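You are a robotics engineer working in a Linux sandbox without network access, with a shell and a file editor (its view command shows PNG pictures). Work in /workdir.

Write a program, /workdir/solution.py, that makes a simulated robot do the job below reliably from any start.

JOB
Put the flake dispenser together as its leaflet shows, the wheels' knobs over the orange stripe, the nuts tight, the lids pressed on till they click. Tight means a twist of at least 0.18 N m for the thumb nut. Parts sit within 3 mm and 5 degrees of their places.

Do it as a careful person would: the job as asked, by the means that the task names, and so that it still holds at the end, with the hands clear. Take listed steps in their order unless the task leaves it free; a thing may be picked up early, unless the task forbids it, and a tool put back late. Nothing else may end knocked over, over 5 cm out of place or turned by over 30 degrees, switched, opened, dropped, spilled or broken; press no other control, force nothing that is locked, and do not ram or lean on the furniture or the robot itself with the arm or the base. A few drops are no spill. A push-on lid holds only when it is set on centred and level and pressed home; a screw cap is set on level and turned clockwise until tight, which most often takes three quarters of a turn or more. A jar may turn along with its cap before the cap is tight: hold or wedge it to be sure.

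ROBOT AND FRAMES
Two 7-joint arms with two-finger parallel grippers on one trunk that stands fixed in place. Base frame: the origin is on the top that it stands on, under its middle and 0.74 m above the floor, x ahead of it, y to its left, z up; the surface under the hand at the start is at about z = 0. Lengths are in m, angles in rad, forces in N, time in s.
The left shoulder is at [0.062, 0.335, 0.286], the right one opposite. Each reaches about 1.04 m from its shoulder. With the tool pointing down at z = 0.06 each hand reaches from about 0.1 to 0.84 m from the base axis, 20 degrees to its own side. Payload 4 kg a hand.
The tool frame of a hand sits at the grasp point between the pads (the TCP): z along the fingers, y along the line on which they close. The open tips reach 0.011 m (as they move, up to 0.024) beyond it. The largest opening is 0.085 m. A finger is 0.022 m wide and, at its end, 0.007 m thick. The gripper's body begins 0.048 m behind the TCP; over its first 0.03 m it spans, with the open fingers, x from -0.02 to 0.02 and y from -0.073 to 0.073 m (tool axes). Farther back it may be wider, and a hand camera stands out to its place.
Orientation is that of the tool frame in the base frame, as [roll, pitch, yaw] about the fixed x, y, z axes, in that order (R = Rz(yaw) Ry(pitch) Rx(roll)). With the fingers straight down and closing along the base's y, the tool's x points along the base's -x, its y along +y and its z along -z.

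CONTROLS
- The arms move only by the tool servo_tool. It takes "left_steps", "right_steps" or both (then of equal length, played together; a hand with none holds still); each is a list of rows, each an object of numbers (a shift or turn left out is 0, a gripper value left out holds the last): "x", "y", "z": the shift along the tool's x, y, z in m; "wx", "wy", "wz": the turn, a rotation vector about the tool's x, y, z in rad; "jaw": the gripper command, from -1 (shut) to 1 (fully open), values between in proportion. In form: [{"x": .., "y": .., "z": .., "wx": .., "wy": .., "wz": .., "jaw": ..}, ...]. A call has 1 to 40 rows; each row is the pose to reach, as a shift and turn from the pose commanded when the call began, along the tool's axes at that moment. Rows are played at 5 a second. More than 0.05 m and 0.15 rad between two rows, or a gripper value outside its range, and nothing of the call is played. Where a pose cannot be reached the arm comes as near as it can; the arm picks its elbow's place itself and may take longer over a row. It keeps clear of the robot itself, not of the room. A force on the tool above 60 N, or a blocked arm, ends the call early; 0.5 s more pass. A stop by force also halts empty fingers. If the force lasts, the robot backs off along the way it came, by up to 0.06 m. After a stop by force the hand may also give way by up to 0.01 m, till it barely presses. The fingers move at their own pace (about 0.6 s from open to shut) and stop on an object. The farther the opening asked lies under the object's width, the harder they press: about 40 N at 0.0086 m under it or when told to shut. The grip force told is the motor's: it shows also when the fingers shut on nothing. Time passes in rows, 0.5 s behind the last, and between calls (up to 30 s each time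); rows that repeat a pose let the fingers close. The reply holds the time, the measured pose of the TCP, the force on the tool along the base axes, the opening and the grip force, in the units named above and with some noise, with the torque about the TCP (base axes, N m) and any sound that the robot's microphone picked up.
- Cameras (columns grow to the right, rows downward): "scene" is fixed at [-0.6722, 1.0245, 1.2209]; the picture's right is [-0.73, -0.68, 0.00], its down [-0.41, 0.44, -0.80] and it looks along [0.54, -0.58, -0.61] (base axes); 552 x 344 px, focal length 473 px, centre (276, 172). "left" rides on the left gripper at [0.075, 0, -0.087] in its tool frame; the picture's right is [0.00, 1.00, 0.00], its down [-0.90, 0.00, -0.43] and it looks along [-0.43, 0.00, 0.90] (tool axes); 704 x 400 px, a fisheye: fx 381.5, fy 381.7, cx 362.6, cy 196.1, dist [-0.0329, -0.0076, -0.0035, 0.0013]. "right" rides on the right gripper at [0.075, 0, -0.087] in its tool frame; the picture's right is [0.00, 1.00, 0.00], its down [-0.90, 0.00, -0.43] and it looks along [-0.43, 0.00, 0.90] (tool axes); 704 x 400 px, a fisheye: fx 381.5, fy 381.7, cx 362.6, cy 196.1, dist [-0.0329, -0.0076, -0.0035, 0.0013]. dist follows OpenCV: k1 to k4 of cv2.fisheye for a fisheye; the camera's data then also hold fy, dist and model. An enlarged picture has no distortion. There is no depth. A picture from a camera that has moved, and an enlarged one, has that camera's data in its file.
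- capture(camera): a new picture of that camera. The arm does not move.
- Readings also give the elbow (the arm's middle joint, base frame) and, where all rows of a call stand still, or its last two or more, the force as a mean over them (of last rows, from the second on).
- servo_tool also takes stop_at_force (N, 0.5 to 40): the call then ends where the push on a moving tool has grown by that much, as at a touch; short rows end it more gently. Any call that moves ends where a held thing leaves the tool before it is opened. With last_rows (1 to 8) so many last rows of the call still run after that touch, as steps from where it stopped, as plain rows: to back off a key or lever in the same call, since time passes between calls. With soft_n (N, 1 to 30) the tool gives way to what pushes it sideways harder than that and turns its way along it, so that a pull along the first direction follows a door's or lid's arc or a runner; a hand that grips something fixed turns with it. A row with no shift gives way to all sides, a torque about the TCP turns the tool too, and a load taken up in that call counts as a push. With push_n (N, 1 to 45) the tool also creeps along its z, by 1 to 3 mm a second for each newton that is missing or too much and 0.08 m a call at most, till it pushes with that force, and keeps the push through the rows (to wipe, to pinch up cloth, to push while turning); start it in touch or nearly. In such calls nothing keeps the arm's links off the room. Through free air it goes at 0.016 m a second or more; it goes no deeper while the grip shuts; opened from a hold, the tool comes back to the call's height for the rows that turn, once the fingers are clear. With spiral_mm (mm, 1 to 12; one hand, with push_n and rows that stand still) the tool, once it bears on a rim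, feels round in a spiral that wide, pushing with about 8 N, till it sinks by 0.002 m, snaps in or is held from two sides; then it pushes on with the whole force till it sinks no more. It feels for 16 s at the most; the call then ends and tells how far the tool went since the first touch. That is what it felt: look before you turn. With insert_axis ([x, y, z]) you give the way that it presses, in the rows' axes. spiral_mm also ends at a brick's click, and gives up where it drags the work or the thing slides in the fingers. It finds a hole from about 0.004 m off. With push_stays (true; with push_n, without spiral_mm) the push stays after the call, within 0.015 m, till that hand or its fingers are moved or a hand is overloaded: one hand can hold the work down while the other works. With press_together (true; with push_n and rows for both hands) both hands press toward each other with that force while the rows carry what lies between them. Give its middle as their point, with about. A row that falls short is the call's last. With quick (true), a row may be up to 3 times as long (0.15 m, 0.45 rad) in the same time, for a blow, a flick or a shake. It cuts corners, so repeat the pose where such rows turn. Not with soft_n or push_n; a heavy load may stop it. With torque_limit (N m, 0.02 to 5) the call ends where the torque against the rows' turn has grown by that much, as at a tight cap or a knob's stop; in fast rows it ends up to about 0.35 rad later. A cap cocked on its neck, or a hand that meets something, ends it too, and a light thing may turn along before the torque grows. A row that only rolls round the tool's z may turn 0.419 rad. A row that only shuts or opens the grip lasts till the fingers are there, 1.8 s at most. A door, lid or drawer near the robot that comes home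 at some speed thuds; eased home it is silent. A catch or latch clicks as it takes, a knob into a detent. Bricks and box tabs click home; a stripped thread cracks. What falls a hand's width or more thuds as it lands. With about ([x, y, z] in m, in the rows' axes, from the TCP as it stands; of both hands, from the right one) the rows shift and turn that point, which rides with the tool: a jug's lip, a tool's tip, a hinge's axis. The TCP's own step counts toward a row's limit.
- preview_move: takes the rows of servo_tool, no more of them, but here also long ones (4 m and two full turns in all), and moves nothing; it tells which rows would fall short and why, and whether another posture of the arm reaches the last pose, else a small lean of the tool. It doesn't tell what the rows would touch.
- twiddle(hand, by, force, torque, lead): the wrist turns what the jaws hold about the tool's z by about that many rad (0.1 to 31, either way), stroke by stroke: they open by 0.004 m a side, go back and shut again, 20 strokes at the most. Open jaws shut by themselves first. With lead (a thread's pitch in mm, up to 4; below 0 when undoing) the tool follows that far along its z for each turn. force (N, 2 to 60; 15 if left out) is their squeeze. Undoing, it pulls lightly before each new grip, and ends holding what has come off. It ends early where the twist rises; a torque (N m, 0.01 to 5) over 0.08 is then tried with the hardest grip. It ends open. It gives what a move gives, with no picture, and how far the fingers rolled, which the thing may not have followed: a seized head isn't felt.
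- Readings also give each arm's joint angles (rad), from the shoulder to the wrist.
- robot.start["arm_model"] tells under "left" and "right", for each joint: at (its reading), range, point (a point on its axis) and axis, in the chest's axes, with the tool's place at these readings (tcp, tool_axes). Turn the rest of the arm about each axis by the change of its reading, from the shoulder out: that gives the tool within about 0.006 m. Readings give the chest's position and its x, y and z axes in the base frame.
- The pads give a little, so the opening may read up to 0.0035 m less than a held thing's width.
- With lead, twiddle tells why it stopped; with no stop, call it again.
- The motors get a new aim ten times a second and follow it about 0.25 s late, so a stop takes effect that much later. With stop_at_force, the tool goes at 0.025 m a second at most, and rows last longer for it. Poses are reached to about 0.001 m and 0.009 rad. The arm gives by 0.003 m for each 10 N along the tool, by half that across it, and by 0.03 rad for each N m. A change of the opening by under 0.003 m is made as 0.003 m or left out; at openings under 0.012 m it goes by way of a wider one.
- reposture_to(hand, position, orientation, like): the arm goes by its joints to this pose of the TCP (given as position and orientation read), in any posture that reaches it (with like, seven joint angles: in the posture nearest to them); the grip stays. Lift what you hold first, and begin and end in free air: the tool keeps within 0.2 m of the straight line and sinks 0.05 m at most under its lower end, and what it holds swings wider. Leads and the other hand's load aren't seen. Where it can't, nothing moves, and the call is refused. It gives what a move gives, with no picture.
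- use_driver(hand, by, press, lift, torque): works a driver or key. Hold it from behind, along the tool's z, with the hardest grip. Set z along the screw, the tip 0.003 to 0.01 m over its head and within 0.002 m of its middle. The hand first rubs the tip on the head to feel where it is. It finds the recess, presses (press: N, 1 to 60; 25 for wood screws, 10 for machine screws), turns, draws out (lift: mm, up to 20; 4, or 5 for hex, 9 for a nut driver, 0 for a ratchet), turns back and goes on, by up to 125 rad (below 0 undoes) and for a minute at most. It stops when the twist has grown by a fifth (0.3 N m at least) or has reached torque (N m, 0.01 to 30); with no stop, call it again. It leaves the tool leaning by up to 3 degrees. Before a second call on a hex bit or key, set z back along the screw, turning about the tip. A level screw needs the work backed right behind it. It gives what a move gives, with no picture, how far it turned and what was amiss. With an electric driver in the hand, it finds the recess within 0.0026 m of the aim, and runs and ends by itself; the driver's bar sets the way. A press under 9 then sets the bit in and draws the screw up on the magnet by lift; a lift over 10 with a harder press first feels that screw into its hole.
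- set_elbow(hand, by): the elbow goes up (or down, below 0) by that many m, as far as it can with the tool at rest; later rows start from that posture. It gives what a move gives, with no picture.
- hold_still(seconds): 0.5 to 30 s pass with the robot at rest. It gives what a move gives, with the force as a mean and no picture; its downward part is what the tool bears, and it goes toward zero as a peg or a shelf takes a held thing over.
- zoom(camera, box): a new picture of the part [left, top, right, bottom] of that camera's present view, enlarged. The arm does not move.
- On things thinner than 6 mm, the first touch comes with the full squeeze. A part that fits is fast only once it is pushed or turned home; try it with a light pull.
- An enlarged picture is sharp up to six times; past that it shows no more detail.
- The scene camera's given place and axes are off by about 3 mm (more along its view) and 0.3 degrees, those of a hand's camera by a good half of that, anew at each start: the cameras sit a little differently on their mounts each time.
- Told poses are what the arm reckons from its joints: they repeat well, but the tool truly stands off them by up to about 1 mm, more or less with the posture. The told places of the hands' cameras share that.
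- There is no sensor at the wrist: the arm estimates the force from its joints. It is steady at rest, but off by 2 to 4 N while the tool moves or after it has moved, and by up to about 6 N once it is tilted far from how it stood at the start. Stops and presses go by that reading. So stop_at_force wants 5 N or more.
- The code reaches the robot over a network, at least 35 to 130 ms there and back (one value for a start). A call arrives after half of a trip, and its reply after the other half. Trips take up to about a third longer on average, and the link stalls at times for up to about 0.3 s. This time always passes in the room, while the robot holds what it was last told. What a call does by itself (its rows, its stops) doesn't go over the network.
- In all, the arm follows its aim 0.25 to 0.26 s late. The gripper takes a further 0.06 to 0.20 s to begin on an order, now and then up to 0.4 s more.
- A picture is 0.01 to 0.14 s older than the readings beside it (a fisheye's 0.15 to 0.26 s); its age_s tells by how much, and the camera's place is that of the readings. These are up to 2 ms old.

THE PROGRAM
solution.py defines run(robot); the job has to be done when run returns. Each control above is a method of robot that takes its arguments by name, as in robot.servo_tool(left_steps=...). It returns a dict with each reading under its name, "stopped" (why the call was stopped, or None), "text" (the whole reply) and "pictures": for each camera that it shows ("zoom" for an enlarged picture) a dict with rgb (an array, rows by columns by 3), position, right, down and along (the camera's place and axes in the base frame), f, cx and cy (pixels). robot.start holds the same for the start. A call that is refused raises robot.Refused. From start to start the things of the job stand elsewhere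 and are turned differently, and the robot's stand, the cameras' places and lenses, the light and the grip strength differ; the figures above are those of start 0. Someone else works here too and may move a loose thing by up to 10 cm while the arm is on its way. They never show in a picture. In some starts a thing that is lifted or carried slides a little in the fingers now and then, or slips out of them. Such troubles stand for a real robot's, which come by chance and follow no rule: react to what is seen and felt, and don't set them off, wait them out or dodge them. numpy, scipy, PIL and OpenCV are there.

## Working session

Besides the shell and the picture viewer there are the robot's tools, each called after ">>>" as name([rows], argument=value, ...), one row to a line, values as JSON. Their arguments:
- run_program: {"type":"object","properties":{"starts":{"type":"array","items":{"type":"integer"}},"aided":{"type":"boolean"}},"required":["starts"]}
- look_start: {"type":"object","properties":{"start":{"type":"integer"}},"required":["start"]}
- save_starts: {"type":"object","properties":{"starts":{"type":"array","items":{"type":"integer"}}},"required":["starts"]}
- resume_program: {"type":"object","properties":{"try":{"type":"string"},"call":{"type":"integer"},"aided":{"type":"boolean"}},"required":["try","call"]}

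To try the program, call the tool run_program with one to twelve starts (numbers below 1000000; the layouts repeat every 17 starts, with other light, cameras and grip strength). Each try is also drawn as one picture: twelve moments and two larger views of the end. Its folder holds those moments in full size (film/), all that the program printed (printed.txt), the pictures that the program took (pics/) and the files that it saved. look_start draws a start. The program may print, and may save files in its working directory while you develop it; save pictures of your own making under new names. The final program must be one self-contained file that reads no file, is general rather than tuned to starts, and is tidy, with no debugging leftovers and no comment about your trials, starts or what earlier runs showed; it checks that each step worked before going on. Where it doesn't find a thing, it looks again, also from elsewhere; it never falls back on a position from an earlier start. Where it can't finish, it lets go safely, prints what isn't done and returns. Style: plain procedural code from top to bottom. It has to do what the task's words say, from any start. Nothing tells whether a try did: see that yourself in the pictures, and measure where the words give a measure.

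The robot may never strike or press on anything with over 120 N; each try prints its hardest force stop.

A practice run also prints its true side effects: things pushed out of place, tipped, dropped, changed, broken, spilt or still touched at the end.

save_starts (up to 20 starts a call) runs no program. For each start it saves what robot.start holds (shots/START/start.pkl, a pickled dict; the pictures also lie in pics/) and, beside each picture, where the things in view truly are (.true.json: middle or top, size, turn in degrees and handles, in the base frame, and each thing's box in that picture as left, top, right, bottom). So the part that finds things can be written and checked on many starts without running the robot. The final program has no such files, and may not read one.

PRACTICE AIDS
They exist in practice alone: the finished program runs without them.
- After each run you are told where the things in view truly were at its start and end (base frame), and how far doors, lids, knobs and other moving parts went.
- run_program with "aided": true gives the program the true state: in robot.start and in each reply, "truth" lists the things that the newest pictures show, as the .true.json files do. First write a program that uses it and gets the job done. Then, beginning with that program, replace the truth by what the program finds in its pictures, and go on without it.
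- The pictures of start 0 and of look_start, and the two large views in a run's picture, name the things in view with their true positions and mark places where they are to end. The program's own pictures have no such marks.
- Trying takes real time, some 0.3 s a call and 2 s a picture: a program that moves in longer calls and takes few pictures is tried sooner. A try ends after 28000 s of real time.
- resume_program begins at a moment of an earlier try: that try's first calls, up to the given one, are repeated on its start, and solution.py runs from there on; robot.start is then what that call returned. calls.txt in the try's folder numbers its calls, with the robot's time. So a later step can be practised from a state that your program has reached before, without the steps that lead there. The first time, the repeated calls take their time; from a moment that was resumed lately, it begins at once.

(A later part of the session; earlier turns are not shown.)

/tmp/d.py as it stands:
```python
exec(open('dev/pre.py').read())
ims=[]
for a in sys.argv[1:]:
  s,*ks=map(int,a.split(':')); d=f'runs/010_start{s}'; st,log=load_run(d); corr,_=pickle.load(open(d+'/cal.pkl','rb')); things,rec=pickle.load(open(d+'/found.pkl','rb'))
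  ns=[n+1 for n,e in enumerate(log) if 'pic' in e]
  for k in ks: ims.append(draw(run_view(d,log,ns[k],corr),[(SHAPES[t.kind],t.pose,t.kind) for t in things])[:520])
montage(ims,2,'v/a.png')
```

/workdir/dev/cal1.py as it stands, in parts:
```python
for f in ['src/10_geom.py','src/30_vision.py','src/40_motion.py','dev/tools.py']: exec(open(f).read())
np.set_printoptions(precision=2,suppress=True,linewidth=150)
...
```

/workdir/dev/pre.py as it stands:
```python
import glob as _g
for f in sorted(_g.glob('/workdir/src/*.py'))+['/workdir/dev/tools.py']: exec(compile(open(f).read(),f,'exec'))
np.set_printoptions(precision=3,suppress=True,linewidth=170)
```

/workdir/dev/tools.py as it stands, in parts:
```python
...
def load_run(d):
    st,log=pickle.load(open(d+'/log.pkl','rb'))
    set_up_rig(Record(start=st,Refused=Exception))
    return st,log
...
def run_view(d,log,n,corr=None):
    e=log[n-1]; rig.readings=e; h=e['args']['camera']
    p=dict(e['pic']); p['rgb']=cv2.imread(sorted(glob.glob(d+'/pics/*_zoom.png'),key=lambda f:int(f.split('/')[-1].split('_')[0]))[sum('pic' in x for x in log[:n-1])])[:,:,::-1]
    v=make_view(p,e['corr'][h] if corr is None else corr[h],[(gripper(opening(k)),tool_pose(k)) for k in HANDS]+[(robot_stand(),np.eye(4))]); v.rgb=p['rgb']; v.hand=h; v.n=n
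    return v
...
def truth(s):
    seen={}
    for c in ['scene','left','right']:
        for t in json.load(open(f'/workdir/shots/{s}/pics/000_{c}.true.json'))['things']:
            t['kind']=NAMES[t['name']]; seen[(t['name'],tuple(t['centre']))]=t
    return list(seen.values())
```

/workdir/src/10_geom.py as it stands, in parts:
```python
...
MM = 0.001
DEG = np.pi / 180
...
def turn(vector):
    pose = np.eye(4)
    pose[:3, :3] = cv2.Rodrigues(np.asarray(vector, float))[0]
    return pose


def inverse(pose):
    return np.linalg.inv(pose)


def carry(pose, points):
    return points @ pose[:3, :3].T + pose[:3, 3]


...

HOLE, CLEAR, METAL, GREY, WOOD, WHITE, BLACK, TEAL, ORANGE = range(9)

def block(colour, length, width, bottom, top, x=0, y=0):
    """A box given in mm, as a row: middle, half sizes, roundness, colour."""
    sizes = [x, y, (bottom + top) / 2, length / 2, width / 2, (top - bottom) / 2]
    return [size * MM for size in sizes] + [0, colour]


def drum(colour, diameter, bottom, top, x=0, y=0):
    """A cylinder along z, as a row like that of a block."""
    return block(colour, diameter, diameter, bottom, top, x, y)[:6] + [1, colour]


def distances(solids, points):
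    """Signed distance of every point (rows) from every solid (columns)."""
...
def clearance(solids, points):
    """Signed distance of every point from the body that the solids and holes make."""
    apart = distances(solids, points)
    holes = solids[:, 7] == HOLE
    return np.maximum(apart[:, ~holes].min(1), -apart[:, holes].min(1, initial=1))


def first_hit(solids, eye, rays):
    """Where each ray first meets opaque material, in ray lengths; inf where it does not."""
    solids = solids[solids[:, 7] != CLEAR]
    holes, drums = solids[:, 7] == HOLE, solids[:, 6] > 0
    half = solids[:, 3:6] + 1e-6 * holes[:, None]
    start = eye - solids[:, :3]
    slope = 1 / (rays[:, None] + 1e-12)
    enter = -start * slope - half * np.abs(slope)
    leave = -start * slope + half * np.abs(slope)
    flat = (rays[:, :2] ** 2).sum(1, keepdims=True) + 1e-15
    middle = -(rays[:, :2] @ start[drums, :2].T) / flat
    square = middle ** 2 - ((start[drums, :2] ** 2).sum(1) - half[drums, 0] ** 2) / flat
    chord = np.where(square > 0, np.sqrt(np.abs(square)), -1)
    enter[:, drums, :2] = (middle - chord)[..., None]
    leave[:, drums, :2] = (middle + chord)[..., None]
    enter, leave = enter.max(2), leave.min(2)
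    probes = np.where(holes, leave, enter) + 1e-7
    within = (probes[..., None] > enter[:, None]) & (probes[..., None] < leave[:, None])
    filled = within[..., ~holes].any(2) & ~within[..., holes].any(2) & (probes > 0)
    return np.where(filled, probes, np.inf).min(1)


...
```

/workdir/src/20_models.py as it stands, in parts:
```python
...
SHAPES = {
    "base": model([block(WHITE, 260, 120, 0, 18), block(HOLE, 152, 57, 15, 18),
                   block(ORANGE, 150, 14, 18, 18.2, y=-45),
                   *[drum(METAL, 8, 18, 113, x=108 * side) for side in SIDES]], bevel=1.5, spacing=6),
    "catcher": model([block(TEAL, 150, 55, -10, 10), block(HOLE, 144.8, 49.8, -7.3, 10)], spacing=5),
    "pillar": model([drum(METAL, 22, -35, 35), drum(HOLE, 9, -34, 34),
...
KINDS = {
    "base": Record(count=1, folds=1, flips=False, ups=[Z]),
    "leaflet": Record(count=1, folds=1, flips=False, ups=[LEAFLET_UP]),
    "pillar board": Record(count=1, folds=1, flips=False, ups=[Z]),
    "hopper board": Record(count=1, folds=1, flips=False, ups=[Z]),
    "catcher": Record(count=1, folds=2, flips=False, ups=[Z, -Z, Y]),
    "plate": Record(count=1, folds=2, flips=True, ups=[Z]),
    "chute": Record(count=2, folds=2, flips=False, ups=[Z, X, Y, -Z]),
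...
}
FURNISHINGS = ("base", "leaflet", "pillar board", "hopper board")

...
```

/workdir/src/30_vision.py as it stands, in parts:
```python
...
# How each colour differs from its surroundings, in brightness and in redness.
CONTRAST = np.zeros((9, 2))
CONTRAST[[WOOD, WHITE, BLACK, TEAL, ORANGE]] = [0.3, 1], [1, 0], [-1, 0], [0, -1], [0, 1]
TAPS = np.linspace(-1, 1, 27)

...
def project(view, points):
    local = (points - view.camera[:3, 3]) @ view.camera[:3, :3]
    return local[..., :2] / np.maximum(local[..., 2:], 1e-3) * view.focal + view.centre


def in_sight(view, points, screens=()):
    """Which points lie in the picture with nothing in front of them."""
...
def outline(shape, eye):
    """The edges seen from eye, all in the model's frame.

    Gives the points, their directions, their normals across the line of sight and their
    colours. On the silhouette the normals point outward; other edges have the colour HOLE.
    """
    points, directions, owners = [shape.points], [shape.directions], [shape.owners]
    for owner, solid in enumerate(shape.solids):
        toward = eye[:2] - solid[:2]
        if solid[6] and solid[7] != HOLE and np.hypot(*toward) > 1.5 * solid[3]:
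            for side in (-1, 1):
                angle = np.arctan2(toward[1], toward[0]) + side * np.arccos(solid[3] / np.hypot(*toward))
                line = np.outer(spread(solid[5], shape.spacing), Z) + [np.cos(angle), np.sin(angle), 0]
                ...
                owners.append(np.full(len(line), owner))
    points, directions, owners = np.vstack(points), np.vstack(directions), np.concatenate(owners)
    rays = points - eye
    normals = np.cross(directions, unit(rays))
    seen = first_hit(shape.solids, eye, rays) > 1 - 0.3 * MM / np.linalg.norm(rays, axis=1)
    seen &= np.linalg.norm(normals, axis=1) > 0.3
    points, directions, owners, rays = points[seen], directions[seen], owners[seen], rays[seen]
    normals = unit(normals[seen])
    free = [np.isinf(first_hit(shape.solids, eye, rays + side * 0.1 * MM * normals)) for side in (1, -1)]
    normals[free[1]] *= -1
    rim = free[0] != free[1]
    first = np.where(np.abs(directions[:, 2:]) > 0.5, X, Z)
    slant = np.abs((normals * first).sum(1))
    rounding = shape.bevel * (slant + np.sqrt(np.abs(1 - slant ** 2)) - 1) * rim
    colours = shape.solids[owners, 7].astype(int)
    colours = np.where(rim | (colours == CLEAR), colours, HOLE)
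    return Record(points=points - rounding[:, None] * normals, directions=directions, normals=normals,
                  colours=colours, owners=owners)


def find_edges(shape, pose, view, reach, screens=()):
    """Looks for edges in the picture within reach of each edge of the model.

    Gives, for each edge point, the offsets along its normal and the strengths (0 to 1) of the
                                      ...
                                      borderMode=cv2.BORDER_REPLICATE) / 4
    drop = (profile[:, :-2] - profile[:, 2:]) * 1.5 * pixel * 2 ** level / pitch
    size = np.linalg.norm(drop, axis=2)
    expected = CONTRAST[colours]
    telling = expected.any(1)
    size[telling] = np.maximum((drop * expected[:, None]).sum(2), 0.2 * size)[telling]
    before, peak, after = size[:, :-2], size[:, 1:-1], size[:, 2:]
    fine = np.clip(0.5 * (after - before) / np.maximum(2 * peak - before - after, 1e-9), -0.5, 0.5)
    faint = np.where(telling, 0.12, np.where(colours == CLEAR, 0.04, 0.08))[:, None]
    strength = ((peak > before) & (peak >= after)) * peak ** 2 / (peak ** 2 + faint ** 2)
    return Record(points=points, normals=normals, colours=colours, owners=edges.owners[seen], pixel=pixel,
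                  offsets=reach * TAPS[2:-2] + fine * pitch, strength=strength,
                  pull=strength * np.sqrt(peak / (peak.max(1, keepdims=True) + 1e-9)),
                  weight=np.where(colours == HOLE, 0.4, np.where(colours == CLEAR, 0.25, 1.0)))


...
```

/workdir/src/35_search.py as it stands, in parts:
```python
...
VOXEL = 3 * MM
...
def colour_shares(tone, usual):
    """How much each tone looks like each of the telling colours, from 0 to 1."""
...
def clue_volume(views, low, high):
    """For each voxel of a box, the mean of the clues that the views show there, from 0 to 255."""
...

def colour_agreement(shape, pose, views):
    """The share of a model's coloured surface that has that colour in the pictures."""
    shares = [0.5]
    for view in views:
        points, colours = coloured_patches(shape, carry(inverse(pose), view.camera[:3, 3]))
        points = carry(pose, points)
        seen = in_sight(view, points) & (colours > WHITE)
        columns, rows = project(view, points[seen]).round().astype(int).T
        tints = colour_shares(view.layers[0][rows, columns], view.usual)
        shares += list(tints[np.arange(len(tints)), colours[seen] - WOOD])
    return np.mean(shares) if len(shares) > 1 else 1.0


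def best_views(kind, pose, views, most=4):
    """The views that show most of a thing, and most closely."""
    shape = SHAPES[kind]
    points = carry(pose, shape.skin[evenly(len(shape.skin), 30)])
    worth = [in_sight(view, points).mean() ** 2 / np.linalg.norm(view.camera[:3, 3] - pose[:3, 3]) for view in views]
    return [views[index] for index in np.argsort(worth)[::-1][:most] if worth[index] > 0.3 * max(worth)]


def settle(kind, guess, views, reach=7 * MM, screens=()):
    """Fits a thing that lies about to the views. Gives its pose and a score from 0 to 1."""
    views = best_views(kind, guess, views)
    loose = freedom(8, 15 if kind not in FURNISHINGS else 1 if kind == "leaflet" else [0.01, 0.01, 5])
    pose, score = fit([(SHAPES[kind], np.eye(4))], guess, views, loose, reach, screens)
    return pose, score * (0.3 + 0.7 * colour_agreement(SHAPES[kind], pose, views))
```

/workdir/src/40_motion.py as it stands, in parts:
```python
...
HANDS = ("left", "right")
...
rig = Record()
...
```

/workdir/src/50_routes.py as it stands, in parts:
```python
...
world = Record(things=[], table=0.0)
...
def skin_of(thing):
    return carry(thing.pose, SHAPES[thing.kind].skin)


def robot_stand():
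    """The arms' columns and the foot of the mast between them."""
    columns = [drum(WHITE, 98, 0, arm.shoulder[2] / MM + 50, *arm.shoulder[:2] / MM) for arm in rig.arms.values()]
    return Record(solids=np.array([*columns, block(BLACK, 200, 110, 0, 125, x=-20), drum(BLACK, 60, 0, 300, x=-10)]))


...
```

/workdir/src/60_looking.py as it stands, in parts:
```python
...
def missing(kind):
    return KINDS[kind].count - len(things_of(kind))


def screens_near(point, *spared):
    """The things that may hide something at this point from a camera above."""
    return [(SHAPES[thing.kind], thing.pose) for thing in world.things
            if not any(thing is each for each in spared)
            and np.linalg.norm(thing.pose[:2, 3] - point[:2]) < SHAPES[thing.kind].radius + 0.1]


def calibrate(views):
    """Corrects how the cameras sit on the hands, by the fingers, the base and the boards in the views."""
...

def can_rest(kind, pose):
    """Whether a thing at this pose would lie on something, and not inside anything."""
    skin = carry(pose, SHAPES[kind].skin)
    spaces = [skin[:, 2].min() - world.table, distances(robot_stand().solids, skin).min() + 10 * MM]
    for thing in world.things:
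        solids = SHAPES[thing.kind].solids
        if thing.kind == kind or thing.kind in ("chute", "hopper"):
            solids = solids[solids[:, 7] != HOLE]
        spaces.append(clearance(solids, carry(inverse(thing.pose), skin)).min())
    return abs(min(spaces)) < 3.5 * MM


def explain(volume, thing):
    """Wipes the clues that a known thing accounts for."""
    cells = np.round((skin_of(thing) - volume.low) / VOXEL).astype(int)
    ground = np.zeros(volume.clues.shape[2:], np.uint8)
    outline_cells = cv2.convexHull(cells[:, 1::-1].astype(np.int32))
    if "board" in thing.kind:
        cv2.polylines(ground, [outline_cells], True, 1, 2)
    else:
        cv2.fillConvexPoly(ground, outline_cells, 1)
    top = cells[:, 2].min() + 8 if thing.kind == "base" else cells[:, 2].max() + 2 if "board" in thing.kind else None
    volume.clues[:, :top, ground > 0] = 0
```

View /workdir/v/a.png

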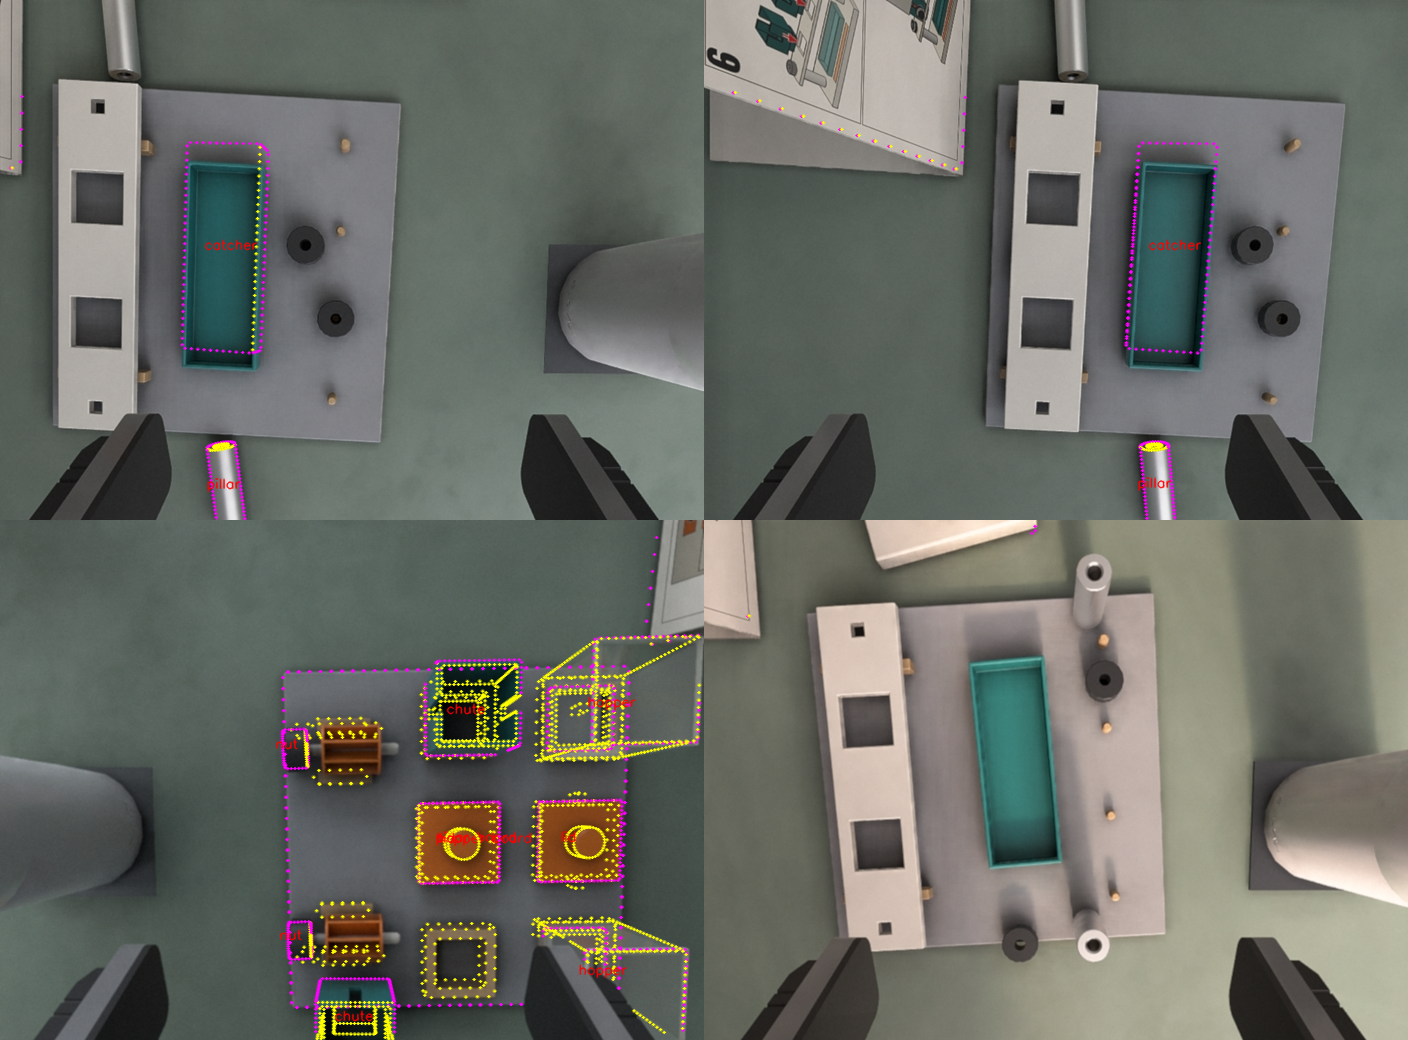

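```bash
cd /workdir && python3 - <<'EOF'
s=open('src/20_models.py').read()
s=s.replace('''    "pillar board": Record(count=1, folds=1, flips=False, ups=[Z]),
    "hopper board": Record(count=1, folds=1, flips=False, ups=[Z]),
''','''    "hopper board": Record(count=1, folds=1, flips=False, ups=[Z]),
    "pillar board": Record(count=1, folds=1, flips=False, ups=[Z]),
''').replace('FURNISHINGS = ("base", "leaflet", "pillar board", "hopper board")','FURNISHINGS = ("base", "leaflet", "hopper board", "pillar board")')
open('src/20_models.py','w').write(s)
s=open('src/60_looking.py').read()
a=s.index('def can_rest'); b=s.index('def explain')
s=s[:a]+'''def can_rest(kind, pose):
    """Whether a thing at this pose would lie on something, and not inside anything."""
    skin, cores = carry(pose, SHAPES[kind].skin), carry(pose, SHAPES[kind].solids[:, :3])
    spaces = [skin[:, 2].min() - world.table]
    for thing in world.things:
        solids, back = SHAPES[thing.kind].solids, inverse(thing.pose)
        holder = thing.kind in (*FURNISHINGS, "catcher") and kind not in FURNISHINGS
        if not holder and distances(solids, carry(back, cores)).min() < 0:
            return False
        spaces.append(clearance(solids, carry(back, skin)).min())
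    return abs(min(spaces)) < (4 if kind not in FURNISHINGS else 25) * MM


'''+s[b:]+'''def search(views, low, high, kinds, heights, tilted=False):
    """Adds the missing things of these kinds that the views show between two corners of the table.

    heights bounds how far above the table they may rest.
    """
    heights = world.table + np.array(heights)
    volume = clue_volume(views, [*low, heights[0] - VOXEL], [*high, heights[1] + 0.13])
    for thing in world.things:
        explain(volume, thing)
    for kind in filter(missing, kinds):
        guesses = [guess for up in KINDS[kind].ups
                   for _, guess in propose(volume, kind, up, heights, 2 if kind in FURNISHINGS else missing(kind) + 2)]
        if "board" in kind:
            guesses = [guess @ turn(Z * quarter * 90 * DEG) for guess in guesses for quarter in range(4)]
        fits = [settle(kind, guess, views, screens=screens_near(guess[:3, 3])) for guess in guesses]
        for pose, score in sorted(fits, key=lambda found: -found[1]):
            ok = can_rest(kind, pose)
            DBG.append((kind, pose, score, ok, missing(kind)))
            if missing(kind) and score > 0.3 and ok:
                world.things.append(Record(kind=kind, pose=pose, fitted=False))
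                explain(volume, world.things[-1])


'''
open('src/60_looking.py','w').write(s)
EOF
cat > /tmp/c.py <<'EOF'
exec(open('dev/pre.py').read())
for s in map(int,sys.argv[1:]):
  d=f'runs/010_start{s}'; st,log=load_run(d); tr=truth(s); world.things=[]; world.table=0; DBG=[]
  views=[run_view(d,log,n+1) for n,e in enumerate(log) if 'pic' in e]
  t=time.time(); search(views,[0.05,-0.68],[0.72,0.68],FURNISHINGS,(-.02,.01)); calibrate(views)
  world.table=np.mean([x.pose[2,3] for x in world.things if x.kind!='leaflet'])
  pickle.dump(({h:rig.arms[h].correction for h in HANDS},world.things),open(d+'/cal.pkl','wb'))
  search(views,[0.05,-0.68],[0.72,0.68],KINDS,(-.001,.024))
  out=['%d'%s]; last=None
  for kind,q,sc,ok,mis in DBG:
        if kind!=last: out.append(kind[:3]+kind[-1]+':'); nf=0; last=kind
        ctr=carry(q,SHAPES[kind].middle); dd=min([np.linalg.norm(ctr-x['centre']) for x in tr if x['kind']==kind] or [-.001])
        if ok and mis: out.append('%.2f%s'%(sc,'' if dd<.0025 else ' BAD%.0f'%(dd*1000)))
        elif ok and not nf: out.append('(%.2f d%.0f)'%(sc,dd*1000)); nf=1
  print(' '.join(out),round(time.time()-t),flush=True)
  pickle.dump((world.things,DBG),open(d+'/found.pkl','wb'))
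EOF
export OMP_NUM_THREADS=1 OPENBLAS_NUM_THREADS=1; (python3 /tmp/c.py 0 5 6 8 9 10 & python3 /tmp/c.py 11 13 14 15 16 27; wait) 2>&1 | sed 's/0\././g'
```

```text
0 base: .50 BAD4 leat: .66 BAD10 hopd: .65 (.48 d-1) pild: .71 (.69 d-1) catr: .52 BAD11 (.50 d14) plae: chue: .67 .66 (.28 d27) lidd: .87 .75 whel: .73 .72 nutt: .39 BAD3 .38 BAD720 (.35 d952) hopr: .72 .64 (.39 d556) pilr: .84 .83 (.40 d579) 36
11 base: .55 BAD3 leat: .79 BAD8 (.69 d26) hopd: .71 (.52 d-1) pild: .68 (.61 d-1) catr: .71 (.65 d1) plae: .90 chue: .78 .68 lidd: .87 BAD3 .86 whel: .71 .67 BAD3 nutt: .63 .57 (.38 d447) hopr: .77 BAD4 .75 (.46 d125) pilr: .76 .70 (.49 d142) 37
13 base: .45 leat: .77 BAD5 (.62 d34) hopd: .61 (.46 d-1) pild: .61 (.35 d-1) catr: .74 (.70 d1) plae: .79 chue: .79 .68 lidd: .81 .77 whel: .78 .75 nutt: .66 .61 (.41 d832) hopr: .78 .78 (.38 d85) pilr: .62 .58 (.49 d206) 37
5 base: .66 BAD3 leat: .67 BAD15 hopd: .69 (.42 d-1) pild: .67 (.63 d-1) catr: .72 (.58 d15) plae: chue: .78 .74 lidd: .88 .87 (.30 d117) whel: .74 .69 nutt: .35 BAD510 .34 BAD911 hopr: .73 .73 (.37 d86) pilr: .42 BAD242 .35 BAD637 39
14 base: .56 BAD3 leat: .79 BAD8 (.66 d24) hopd: .62 (.51 d-1) pild: .69 catr: .79 (.76 d1) plae: .90 chue: .75 .68 lidd: .86 .72 (.20 d41) whel: .80 .69 (.04 d654) nutt: .45 .32 BAD487 (.24 d214) hopr: .70 .67 BAD3 (.35 d125) pilr: .83 .81 35
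6 base: .54 BAD4 leat: .68 BAD12 (.54 d37) hopd: .65 (.54 d-1) pild: .73 catr: .85 (.82 d1) plae: .95 chue: .76 .75 BAD3 lidd: .88 .88 (.15 d93) whel: .78 .76 nutt: .77 .73 (.34 d406) hopr: .74 .73 (.45 d436) pilr: .80 .79 35
15 base: .57 BAD3 leat: .82 hopd: .71 (.47 d635) pild: .83 (.68 d-1) catr: .68 (.55 d9) plae: chue: .74 .69 lidd: .85 .83 (.20 d70) whel: .75 .70 (.04 d310) nutt: .52 BAD885 .44 BAD6 (.42 d5) hopr: .71 .48 BAD126 (.43 d128) pilr: .78 .72 (.45 d430) 31
8 base: .61 leat: .76 BAD5 hopd: .65 (.45 d-1) pild: .67 catr: .80 (.77 d2) plae: .84 chue: .79 .77 lidd: .86 .78 whel: .71 .65 (.11 d42) nutt: .69 .64 (.33 d106) hopr: .71 .51 BAD6 (.48 d183) pilr: .73 .73 (.38 d409) 32
16 base: .54 BAD3 leat: .63 BAD20 hopd: .66 (.50 d-1) pild: .66 catr: .84 (.80 d2) plae: .90 chue: .76 .71 lidd: .87 .78 (.31 d112) whel: .74 .72 nutt: .70 .70 (.50 d1000) hopr: .72 .70 (.41 d549) pilr: .76 .76 (.49 d107) 31
9 base: .60 leat: .83 BAD5 (.53 d30) hopd: .67 (.51 d-1) pild: .72 (.65 d-1) catr: .81 (.79 d1) plae: .88 chue: .71 .67 lidd: .82 .73 whel: .64 .61 (.08 d43) nutt: .72 .66 (.47 d489) hopr: .72 .59 BAD128 (.40 d544) pilr: .76 .75 (.56 d275) 32
27 base: .66 leat: .62 (.58 d-1) hopd: .62 (.46 d667) pild: .67 catr: .74 (.71 d1) plae: .90 chue: .81 .78 lidd: .78 .65 (.31 d118) whel: .72 .66 (.15 d43) nutt: .65 BAD592 .59 (.55 d2) hopr: .75 .75 (.27 d79) pilr: .78 .63 (.43 d505) 35
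10 base: .60 leat: .78 BAD5 (.60 d29) hopd: .68 (.49 d-1) pild: .69 catr: .80 (.76 d1) plae: .93 chue: .79 .74 lidd: .85 .77 whel: .72 .71 (.17 d57) nutt: .70 .67 BAD3 (.49 d818) hopr: .78 .77 pilr: .78 .77 (.46 d520) 34
```

```bash
cd /workdir && sed -i 's/montage(ims,2/montage(ims,3/; s/for t in things\]/for t in things if t.kind in ("hopper","nut","pillar")]/' /tmp/d.py && python3 /tmp/d.py 9:16:17 15:17 27:9 14:0:1
```

```text
(no output)
```

View /workdir/v/a.png

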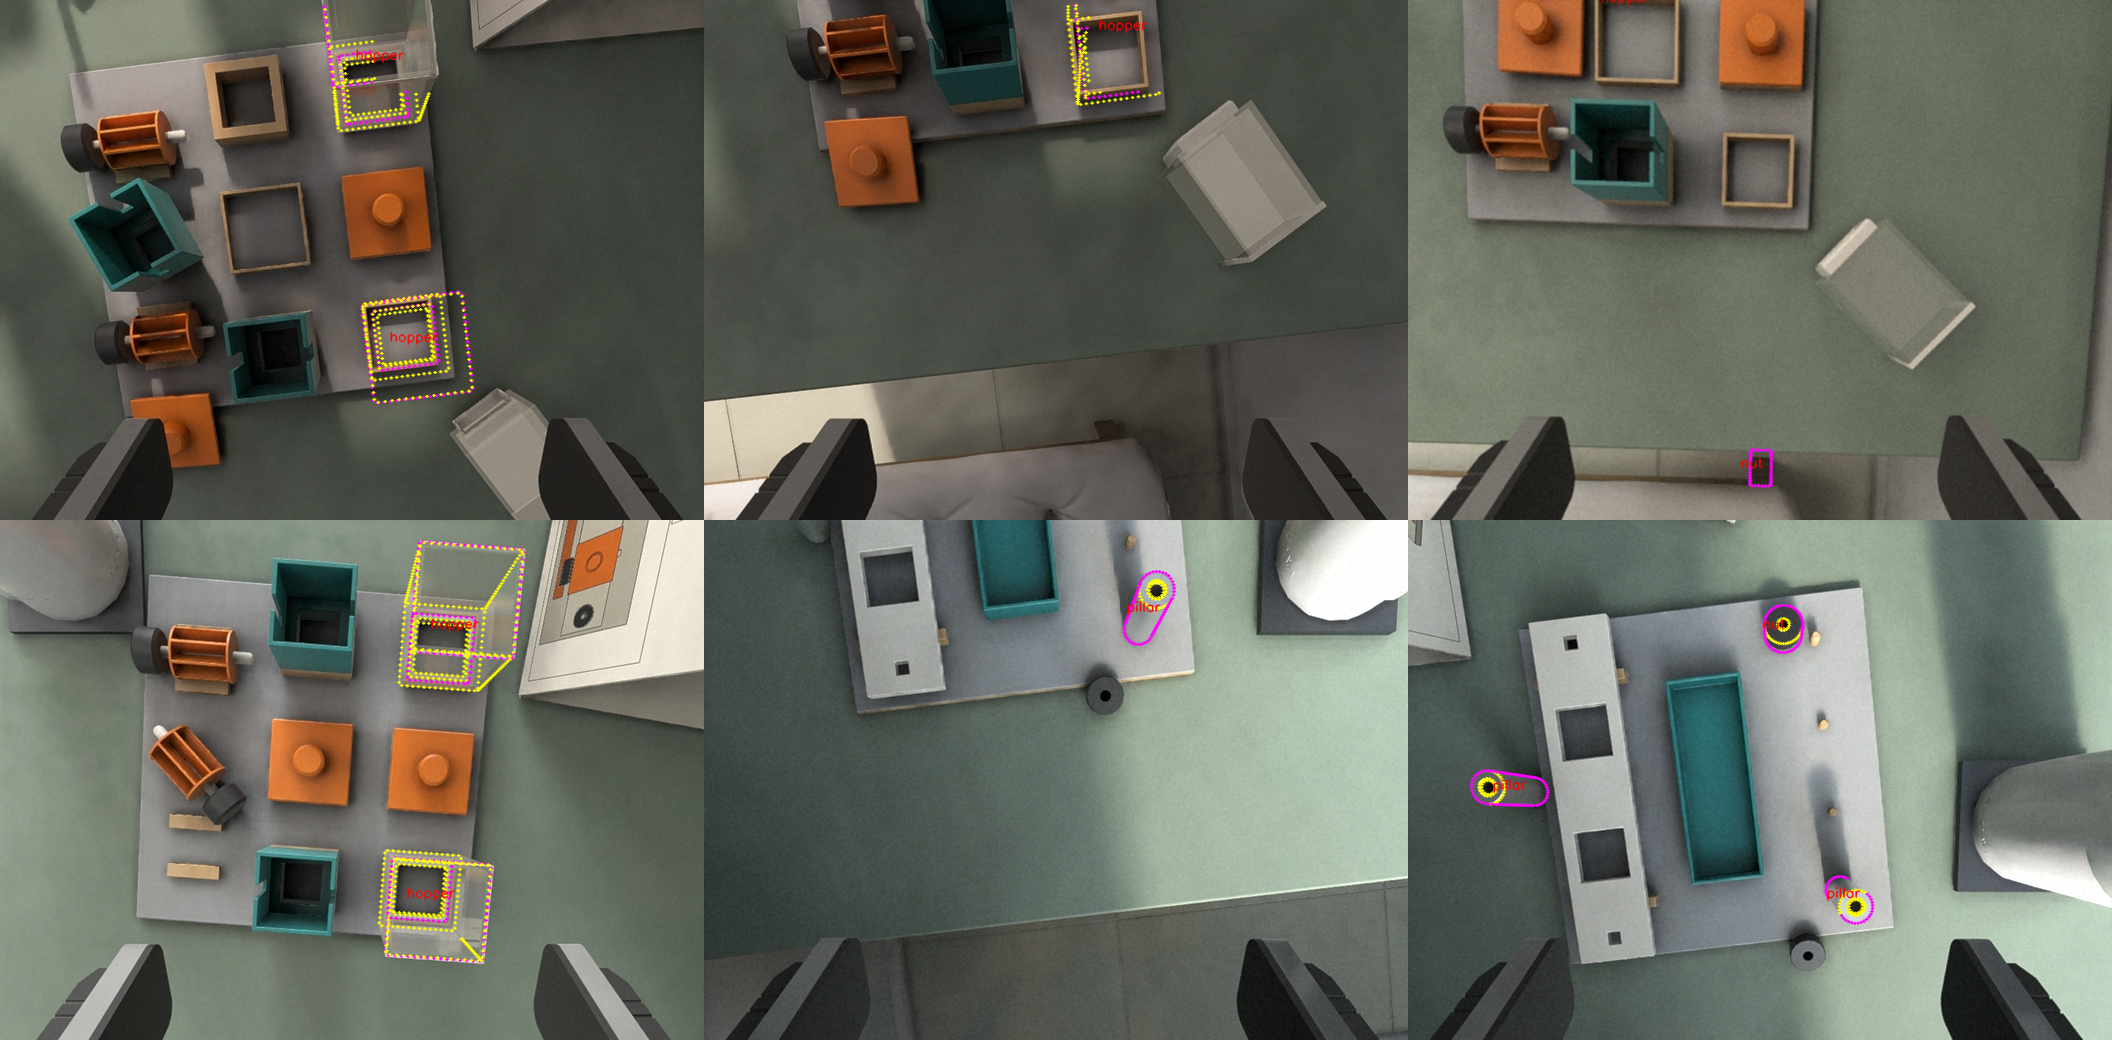

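```bash
cd /workdir && python3 - <<'EOF'
s=open('src/10_geom.py').read()
s=s.replace('''def first_hit(solids, eye, rays):
    """Where each ray first meets opaque material, in ray lengths; inf where it does not."""
    solids = solids[solids[:, 7] != CLEAR]
''','''def first_hit(solids, eye, rays, passing=CLEAR):
    """Where each ray first meets material that it cannot pass, in ray lengths; inf where it does not."""
    solids = solids[solids[:, 7] != passing]
''')
s=s.replace("HOLE, CLEAR, METAL, GREY, WOOD, WHITE, BLACK, TEAL, ORANGE = range(9)","HOLE, CLEAR, HAZE, METAL, GREY, WOOD, WHITE, BLACK, TEAL, ORANGE = range(10)")
open('src/10_geom.py','w').write(s)
s=open('src/30_vision.py').read()
s=s.replace('''CONTRAST = np.zeros((9, 2))
CONTRAST[[WOOD, WHITE, BLACK, TEAL, ORANGE]] = [0.3, 1], [1, 0], [-1, 0], [0, -1], [0, 1]
''','''CONTRAST = np.zeros((10, 2))
CONTRAST[[HAZE, WOOD, WHITE, BLACK, TEAL, ORANGE]] = [1, 0], [0.3, 1], [1, 0], [-1, 0], [0, -1], [0, 1]
# For the edges of each colour: the contrast at which one is half seen, and how much one counts.
FAINT = np.array([0.08, 0.04, 0.05, 0.08, 0.08] + 5 * [0.12])
WEIGHT = np.array([0.4, 0.25] + 8 * [1.0])
''')
s=s.replace('''colours. On the silhouette the normals point outward; other edges have the colour HOLE.''','''colours. On the silhouette the normals point outward, and clear material has the colour HAZE;
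    other edges have the colour CLEAR or HOLE.''')
s=s.replace('''    free = [np.isinf(first_hit(shape.solids, eye, rays + side * 0.1 * MM * normals)) for side in (1, -1)]
    normals[free[1]] *= -1
''','''    colours = shape.solids[owners, 7].astype(int)
    clear = colours == CLEAR
    free = np.zeros((2, len(rays)), bool)
    for row, beside in zip(free, (rays + 0.1 * MM * normals, rays - 0.1 * MM * normals)):
        row[~clear] = np.isinf(first_hit(shape.solids, eye, beside[~clear]))
        if clear.any():
            row[clear] = np.isinf(first_hit(shape.solids, eye, beside[clear], passing=HOLE))
    normals[free[1]] *= -1
''')
s=s.replace('''    colours = shape.solids[owners, 7].astype(int)
    colours = np.where(rim | (colours == CLEAR), colours, HOLE)
''','''    colours = np.where(clear, np.where(rim, HAZE, CLEAR), np.where(rim, colours, HOLE))
''')
s=s.replace('''    faint = np.where(telling, 0.12, np.where(colours == CLEAR, 0.04, 0.08))[:, None]
''','').replace("(peak ** 2 + faint ** 2)","(peak ** 2 + FAINT[colours, None] ** 2)")
s=s.replace(''' + 1e-9)),
                  weight=np.where(colours == HOLE, 0.4, np.where(colours == CLEAR, 0.25, 1.0)))''',''' + 1e-9)), weight=WEIGHT[colours])''')
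open('src/30_vision.py','w').write(s)
s=open('src/35_search.py').read()
s=s.replace('''def best_views(''','''def wood_agreement(shape, pose, views):
    """The share of a board's wooden holders of which the pictures show something."""
    shares = []
    for solid in shape.solids[shape.solids[:, 7] == WOOD]:
        points = carry(pose, solid[:3] + solid[3:6] * np.array(list(product((-0.9, 0, 0.9), (-0.9, 0, 0.9), (0, 1)))))
        tints = [tints_at(view, points[in_sight(view, points)])[:, 0] for view in views]
        shares.append(np.sort(np.concatenate([[0], *tints]))[-6:].mean())
    return np.mean(shares)


def best_views(''')
s=s.replace('''def colour_agreement(''','''def tints_at(view, points):
    columns, rows = project(view, points).round().astype(int).T
    return colour_shares(view.layers[0][rows, columns], view.usual)


def colour_agreement(''')
s=s.replace('''        columns, rows = project(view, points[seen]).round().astype(int).T
        tints = colour_shares(view.layers[0][rows, columns], view.usual)
''','''        tints = tints_at(view, points[seen])
''')
s=s.replace('''    return pose, score * (0.3 + 0.7 * colour_agreement(SHAPES[kind], pose, views))''','''    colouring = wood_agreement if "board" in kind else colour_agreement
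    return pose, score * (0.3 + 0.7 * colouring(SHAPES[kind], pose, views))''')
open('src/35_search.py','w').write(s)
s=open('src/60_looking.py').read()
a=s.index('def explain'); b=s.index('def search')
s=s[:a]+'''def explain(volume, thing):
    """Wipes the clues that a known thing accounts for, unless other things may lie on it."""
    if thing.kind not in ("base", "hopper board", "pillar board") and not thing.fitted:
        cells = np.round((skin_of(thing) - volume.low) / VOXEL).astype(np.int32)
        ground = np.zeros(volume.clues.shape[2:], np.uint8)
        cv2.fillConvexPoly(ground, cv2.convexHull(cells[:, 1::-1]), 1)
        volume.clues[:, :, ground > 0] = 0


'''+s[b:]
s=s.replace("missing(kind) + 2)]","missing(kind) + 3)]")
s=s.replace('''    spaces = [skin[:, 2].min() - world.table]
''','''    spaces = [skin[:, 2].min() - world.table]
    if distances(robot_stand().solids, cores * [1, 1, 0]).min() < 5 * MM:
        return False
''')
open('src/60_looking.py','w').write(s)
s=open('src/50_routes.py').read()
s=s.replace('''    columns = [drum(WHITE, 98, 0, arm.shoulder[2] / MM + 50, *arm.shoulder[:2] / MM) for arm in rig.arms.values()]
    return Record(solids=np.array([*columns, block(BLACK, 200, 110, 0, 125, x=-20), drum(BLACK, 60, 0, 300, x=-10)]))
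''','''    solids = [block(BLACK, 200, 110, 0, 125, x=-20), drum(BLACK, 60, 0, 300, x=-10)]
    for x, y, z in (arm.shoulder / MM for arm in rig.arms.values()):
        solids += [drum(WHITE, 98, 0, z + 50, x, y), block(BLACK, 98, 98, -10, 0, x, y)]
    return Record(solids=np.array(solids))
''')
open('src/50_routes.py','w').write(s)
EOF
export OMP_NUM_THREADS=1 OPENBLAS_NUM_THREADS=1; (python3 /tmp/c.py 0 5 6 8 9 10 & python3 /tmp/c.py 11 13 14 15 16 27; wait) 2>&1 | sed 's/0\././g'
```

```text
0 base: .50 BAD4 leat: .66 BAD10 hopd: .51 (.22 d-1) pild: .57 catr: .79 (.74 d1) plae: .93 chue: .67 .66 (.25 d37) lidd: .86 .75 (.29 d109) whel: .73 .72 nutt: .69 .66 (.38 d720) hopr: .73 .64 (.37 d86) pilr: .84 .83 (.45 d767) 40
11 base: .55 BAD3 leat: .79 BAD8 (.69 d26) hopd: .56 (.22 d-1) pild: .52 catr: .71 (.65 d1) plae: .90 chue: .78 .68 lidd: .87 BAD3 .86 whel: .71 .67 BAD3 nutt: .63 .57 (.38 d447) hopr: .79 BAD4 .75 (.48 d120) pilr: .76 .70 (.48 d624) 41
5 base: .66 BAD3 leat: .67 BAD15 hopd: .64 (.18 d-1) pild: .50 catr: .76 (.72 d2) plae: .80 chue: .78 .74 lidd: .88 .87 (.30 d110) whel: .74 .70 nutt: .58 BAD909 .52 (.50 d2) hopr: .73 .73 (.38 d76) pilr: .69 .68 (.49 d568) 42
13 base: .45 leat: .77 BAD5 (.62 d34) hopd: .54 (.17 d-1) pild: .42 catr: .74 (.70 d1) plae: .79 chue: .79 .68 lidd: .81 .77 whel: .78 .75 nutt: .66 .61 (.41 d832) hopr: .77 .77 (.37 d86) pilr: .62 .58 (.44 d25) 42
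14 base: .56 BAD3 leat: .79 BAD8 (.66 d24) hopd: .54 (.20 d-1) pild: .46 catr: .79 (.76 d1) plae: .90 chue: .75 .68 lidd: .86 .72 (.20 d41) whel: .80 .69 (.04 d654) nutt: .45 .36 BAD216 (.32 d487) hopr: .71 .67 BAD3 (.41 d106) pilr: .82 .81 (.41 d608) 46
6 base: .54 BAD4 leat: .68 BAD12 (.54 d37) hopd: .62 (.25 d-1) pild: .63 catr: .85 (.82 d1) plae: .95 chue: .76 .75 BAD3 lidd: .88 .88 (.15 d93) whel: .78 .76 nutt: .77 .73 (.34 d406) hopr: .74 .72 (.42 d108) pilr: .80 .79 (.39 d412) 47
15 base: .57 BAD3 leat: .82 hopd: .67 (.21 d635) pild: .53 catr: .73 (.68 d0) plae: .83 chue: .74 .69 lidd: .85 .82 (.31 d67) whel: .75 .70 (.04 d310) nutt: .64 .63 (.52 d885) hopr: .69 .64 (.44 d126) pilr: .77 .73 (.45 d430) 43
8 base: .61 leat: .76 BAD5 hopd: .58 (.20 d-1) pild: .43 catr: .80 (.77 d2) plae: .84 chue: .79 .77 lidd: .86 .78 (.33 d117) whel: .71 .65 (.11 d42) nutt: .69 .64 (.33 d106) hopr: .71 .53 BAD5 (.45 d192) pilr: .73 .73 (.38 d409) 44
9 base: .60 leat: .83 BAD5 (.53 d30) hopd: .63 (.23 d-1) pild: .56 catr: .81 (.79 d1) plae: .88 chue: .71 .67 lidd: .82 .73 (.30 d60) whel: .64 .61 (.08 d43) nutt: .72 .66 (.47 d489) hopr: .71 .65 BAD5 (.57 d127) pilr: .76 .75 (.50 d677) 42
16 base: .54 BAD3 leat: .63 BAD20 hopd: .50 (.22 d-1) pild: .61 catr: .84 (.80 d2) plae: .90 chue: .76 .71 lidd: .87 .78 (.31 d112) whel: .74 .72 nutt: .70 .70 (.50 d1000) hopr: .72 .68 (.34 d435) pilr: .76 .76 (.39 d550) 43
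27 base: .66 leat: .62 (.58 d-1) hopd: .55 (.21 d667) pild: .53 catr: .74 (.71 d1) plae: .90 chue: .81 .78 lidd: .78 .65 (.31 d118) whel: .72 .66 (.15 d43) nutt: .65 BAD592 .59 (.55 d2) hopr: .75 .73 pilr: .78 .63 (.43 d505) 47
10 base: .60 leat: .78 BAD5 (.60 d29) hopd: .56 (.22 d-1) pild: .56 catr: .80 (.76 d1) plae: .93 chue: .79 .74 lidd: .85 .77 whel: .72 .71 (.17 d57) nutt: .70 .67 BAD3 (.49 d818) hopr: .78 .77 (.42 d81) pilr: .78 .77 (.46 d520) 49
```

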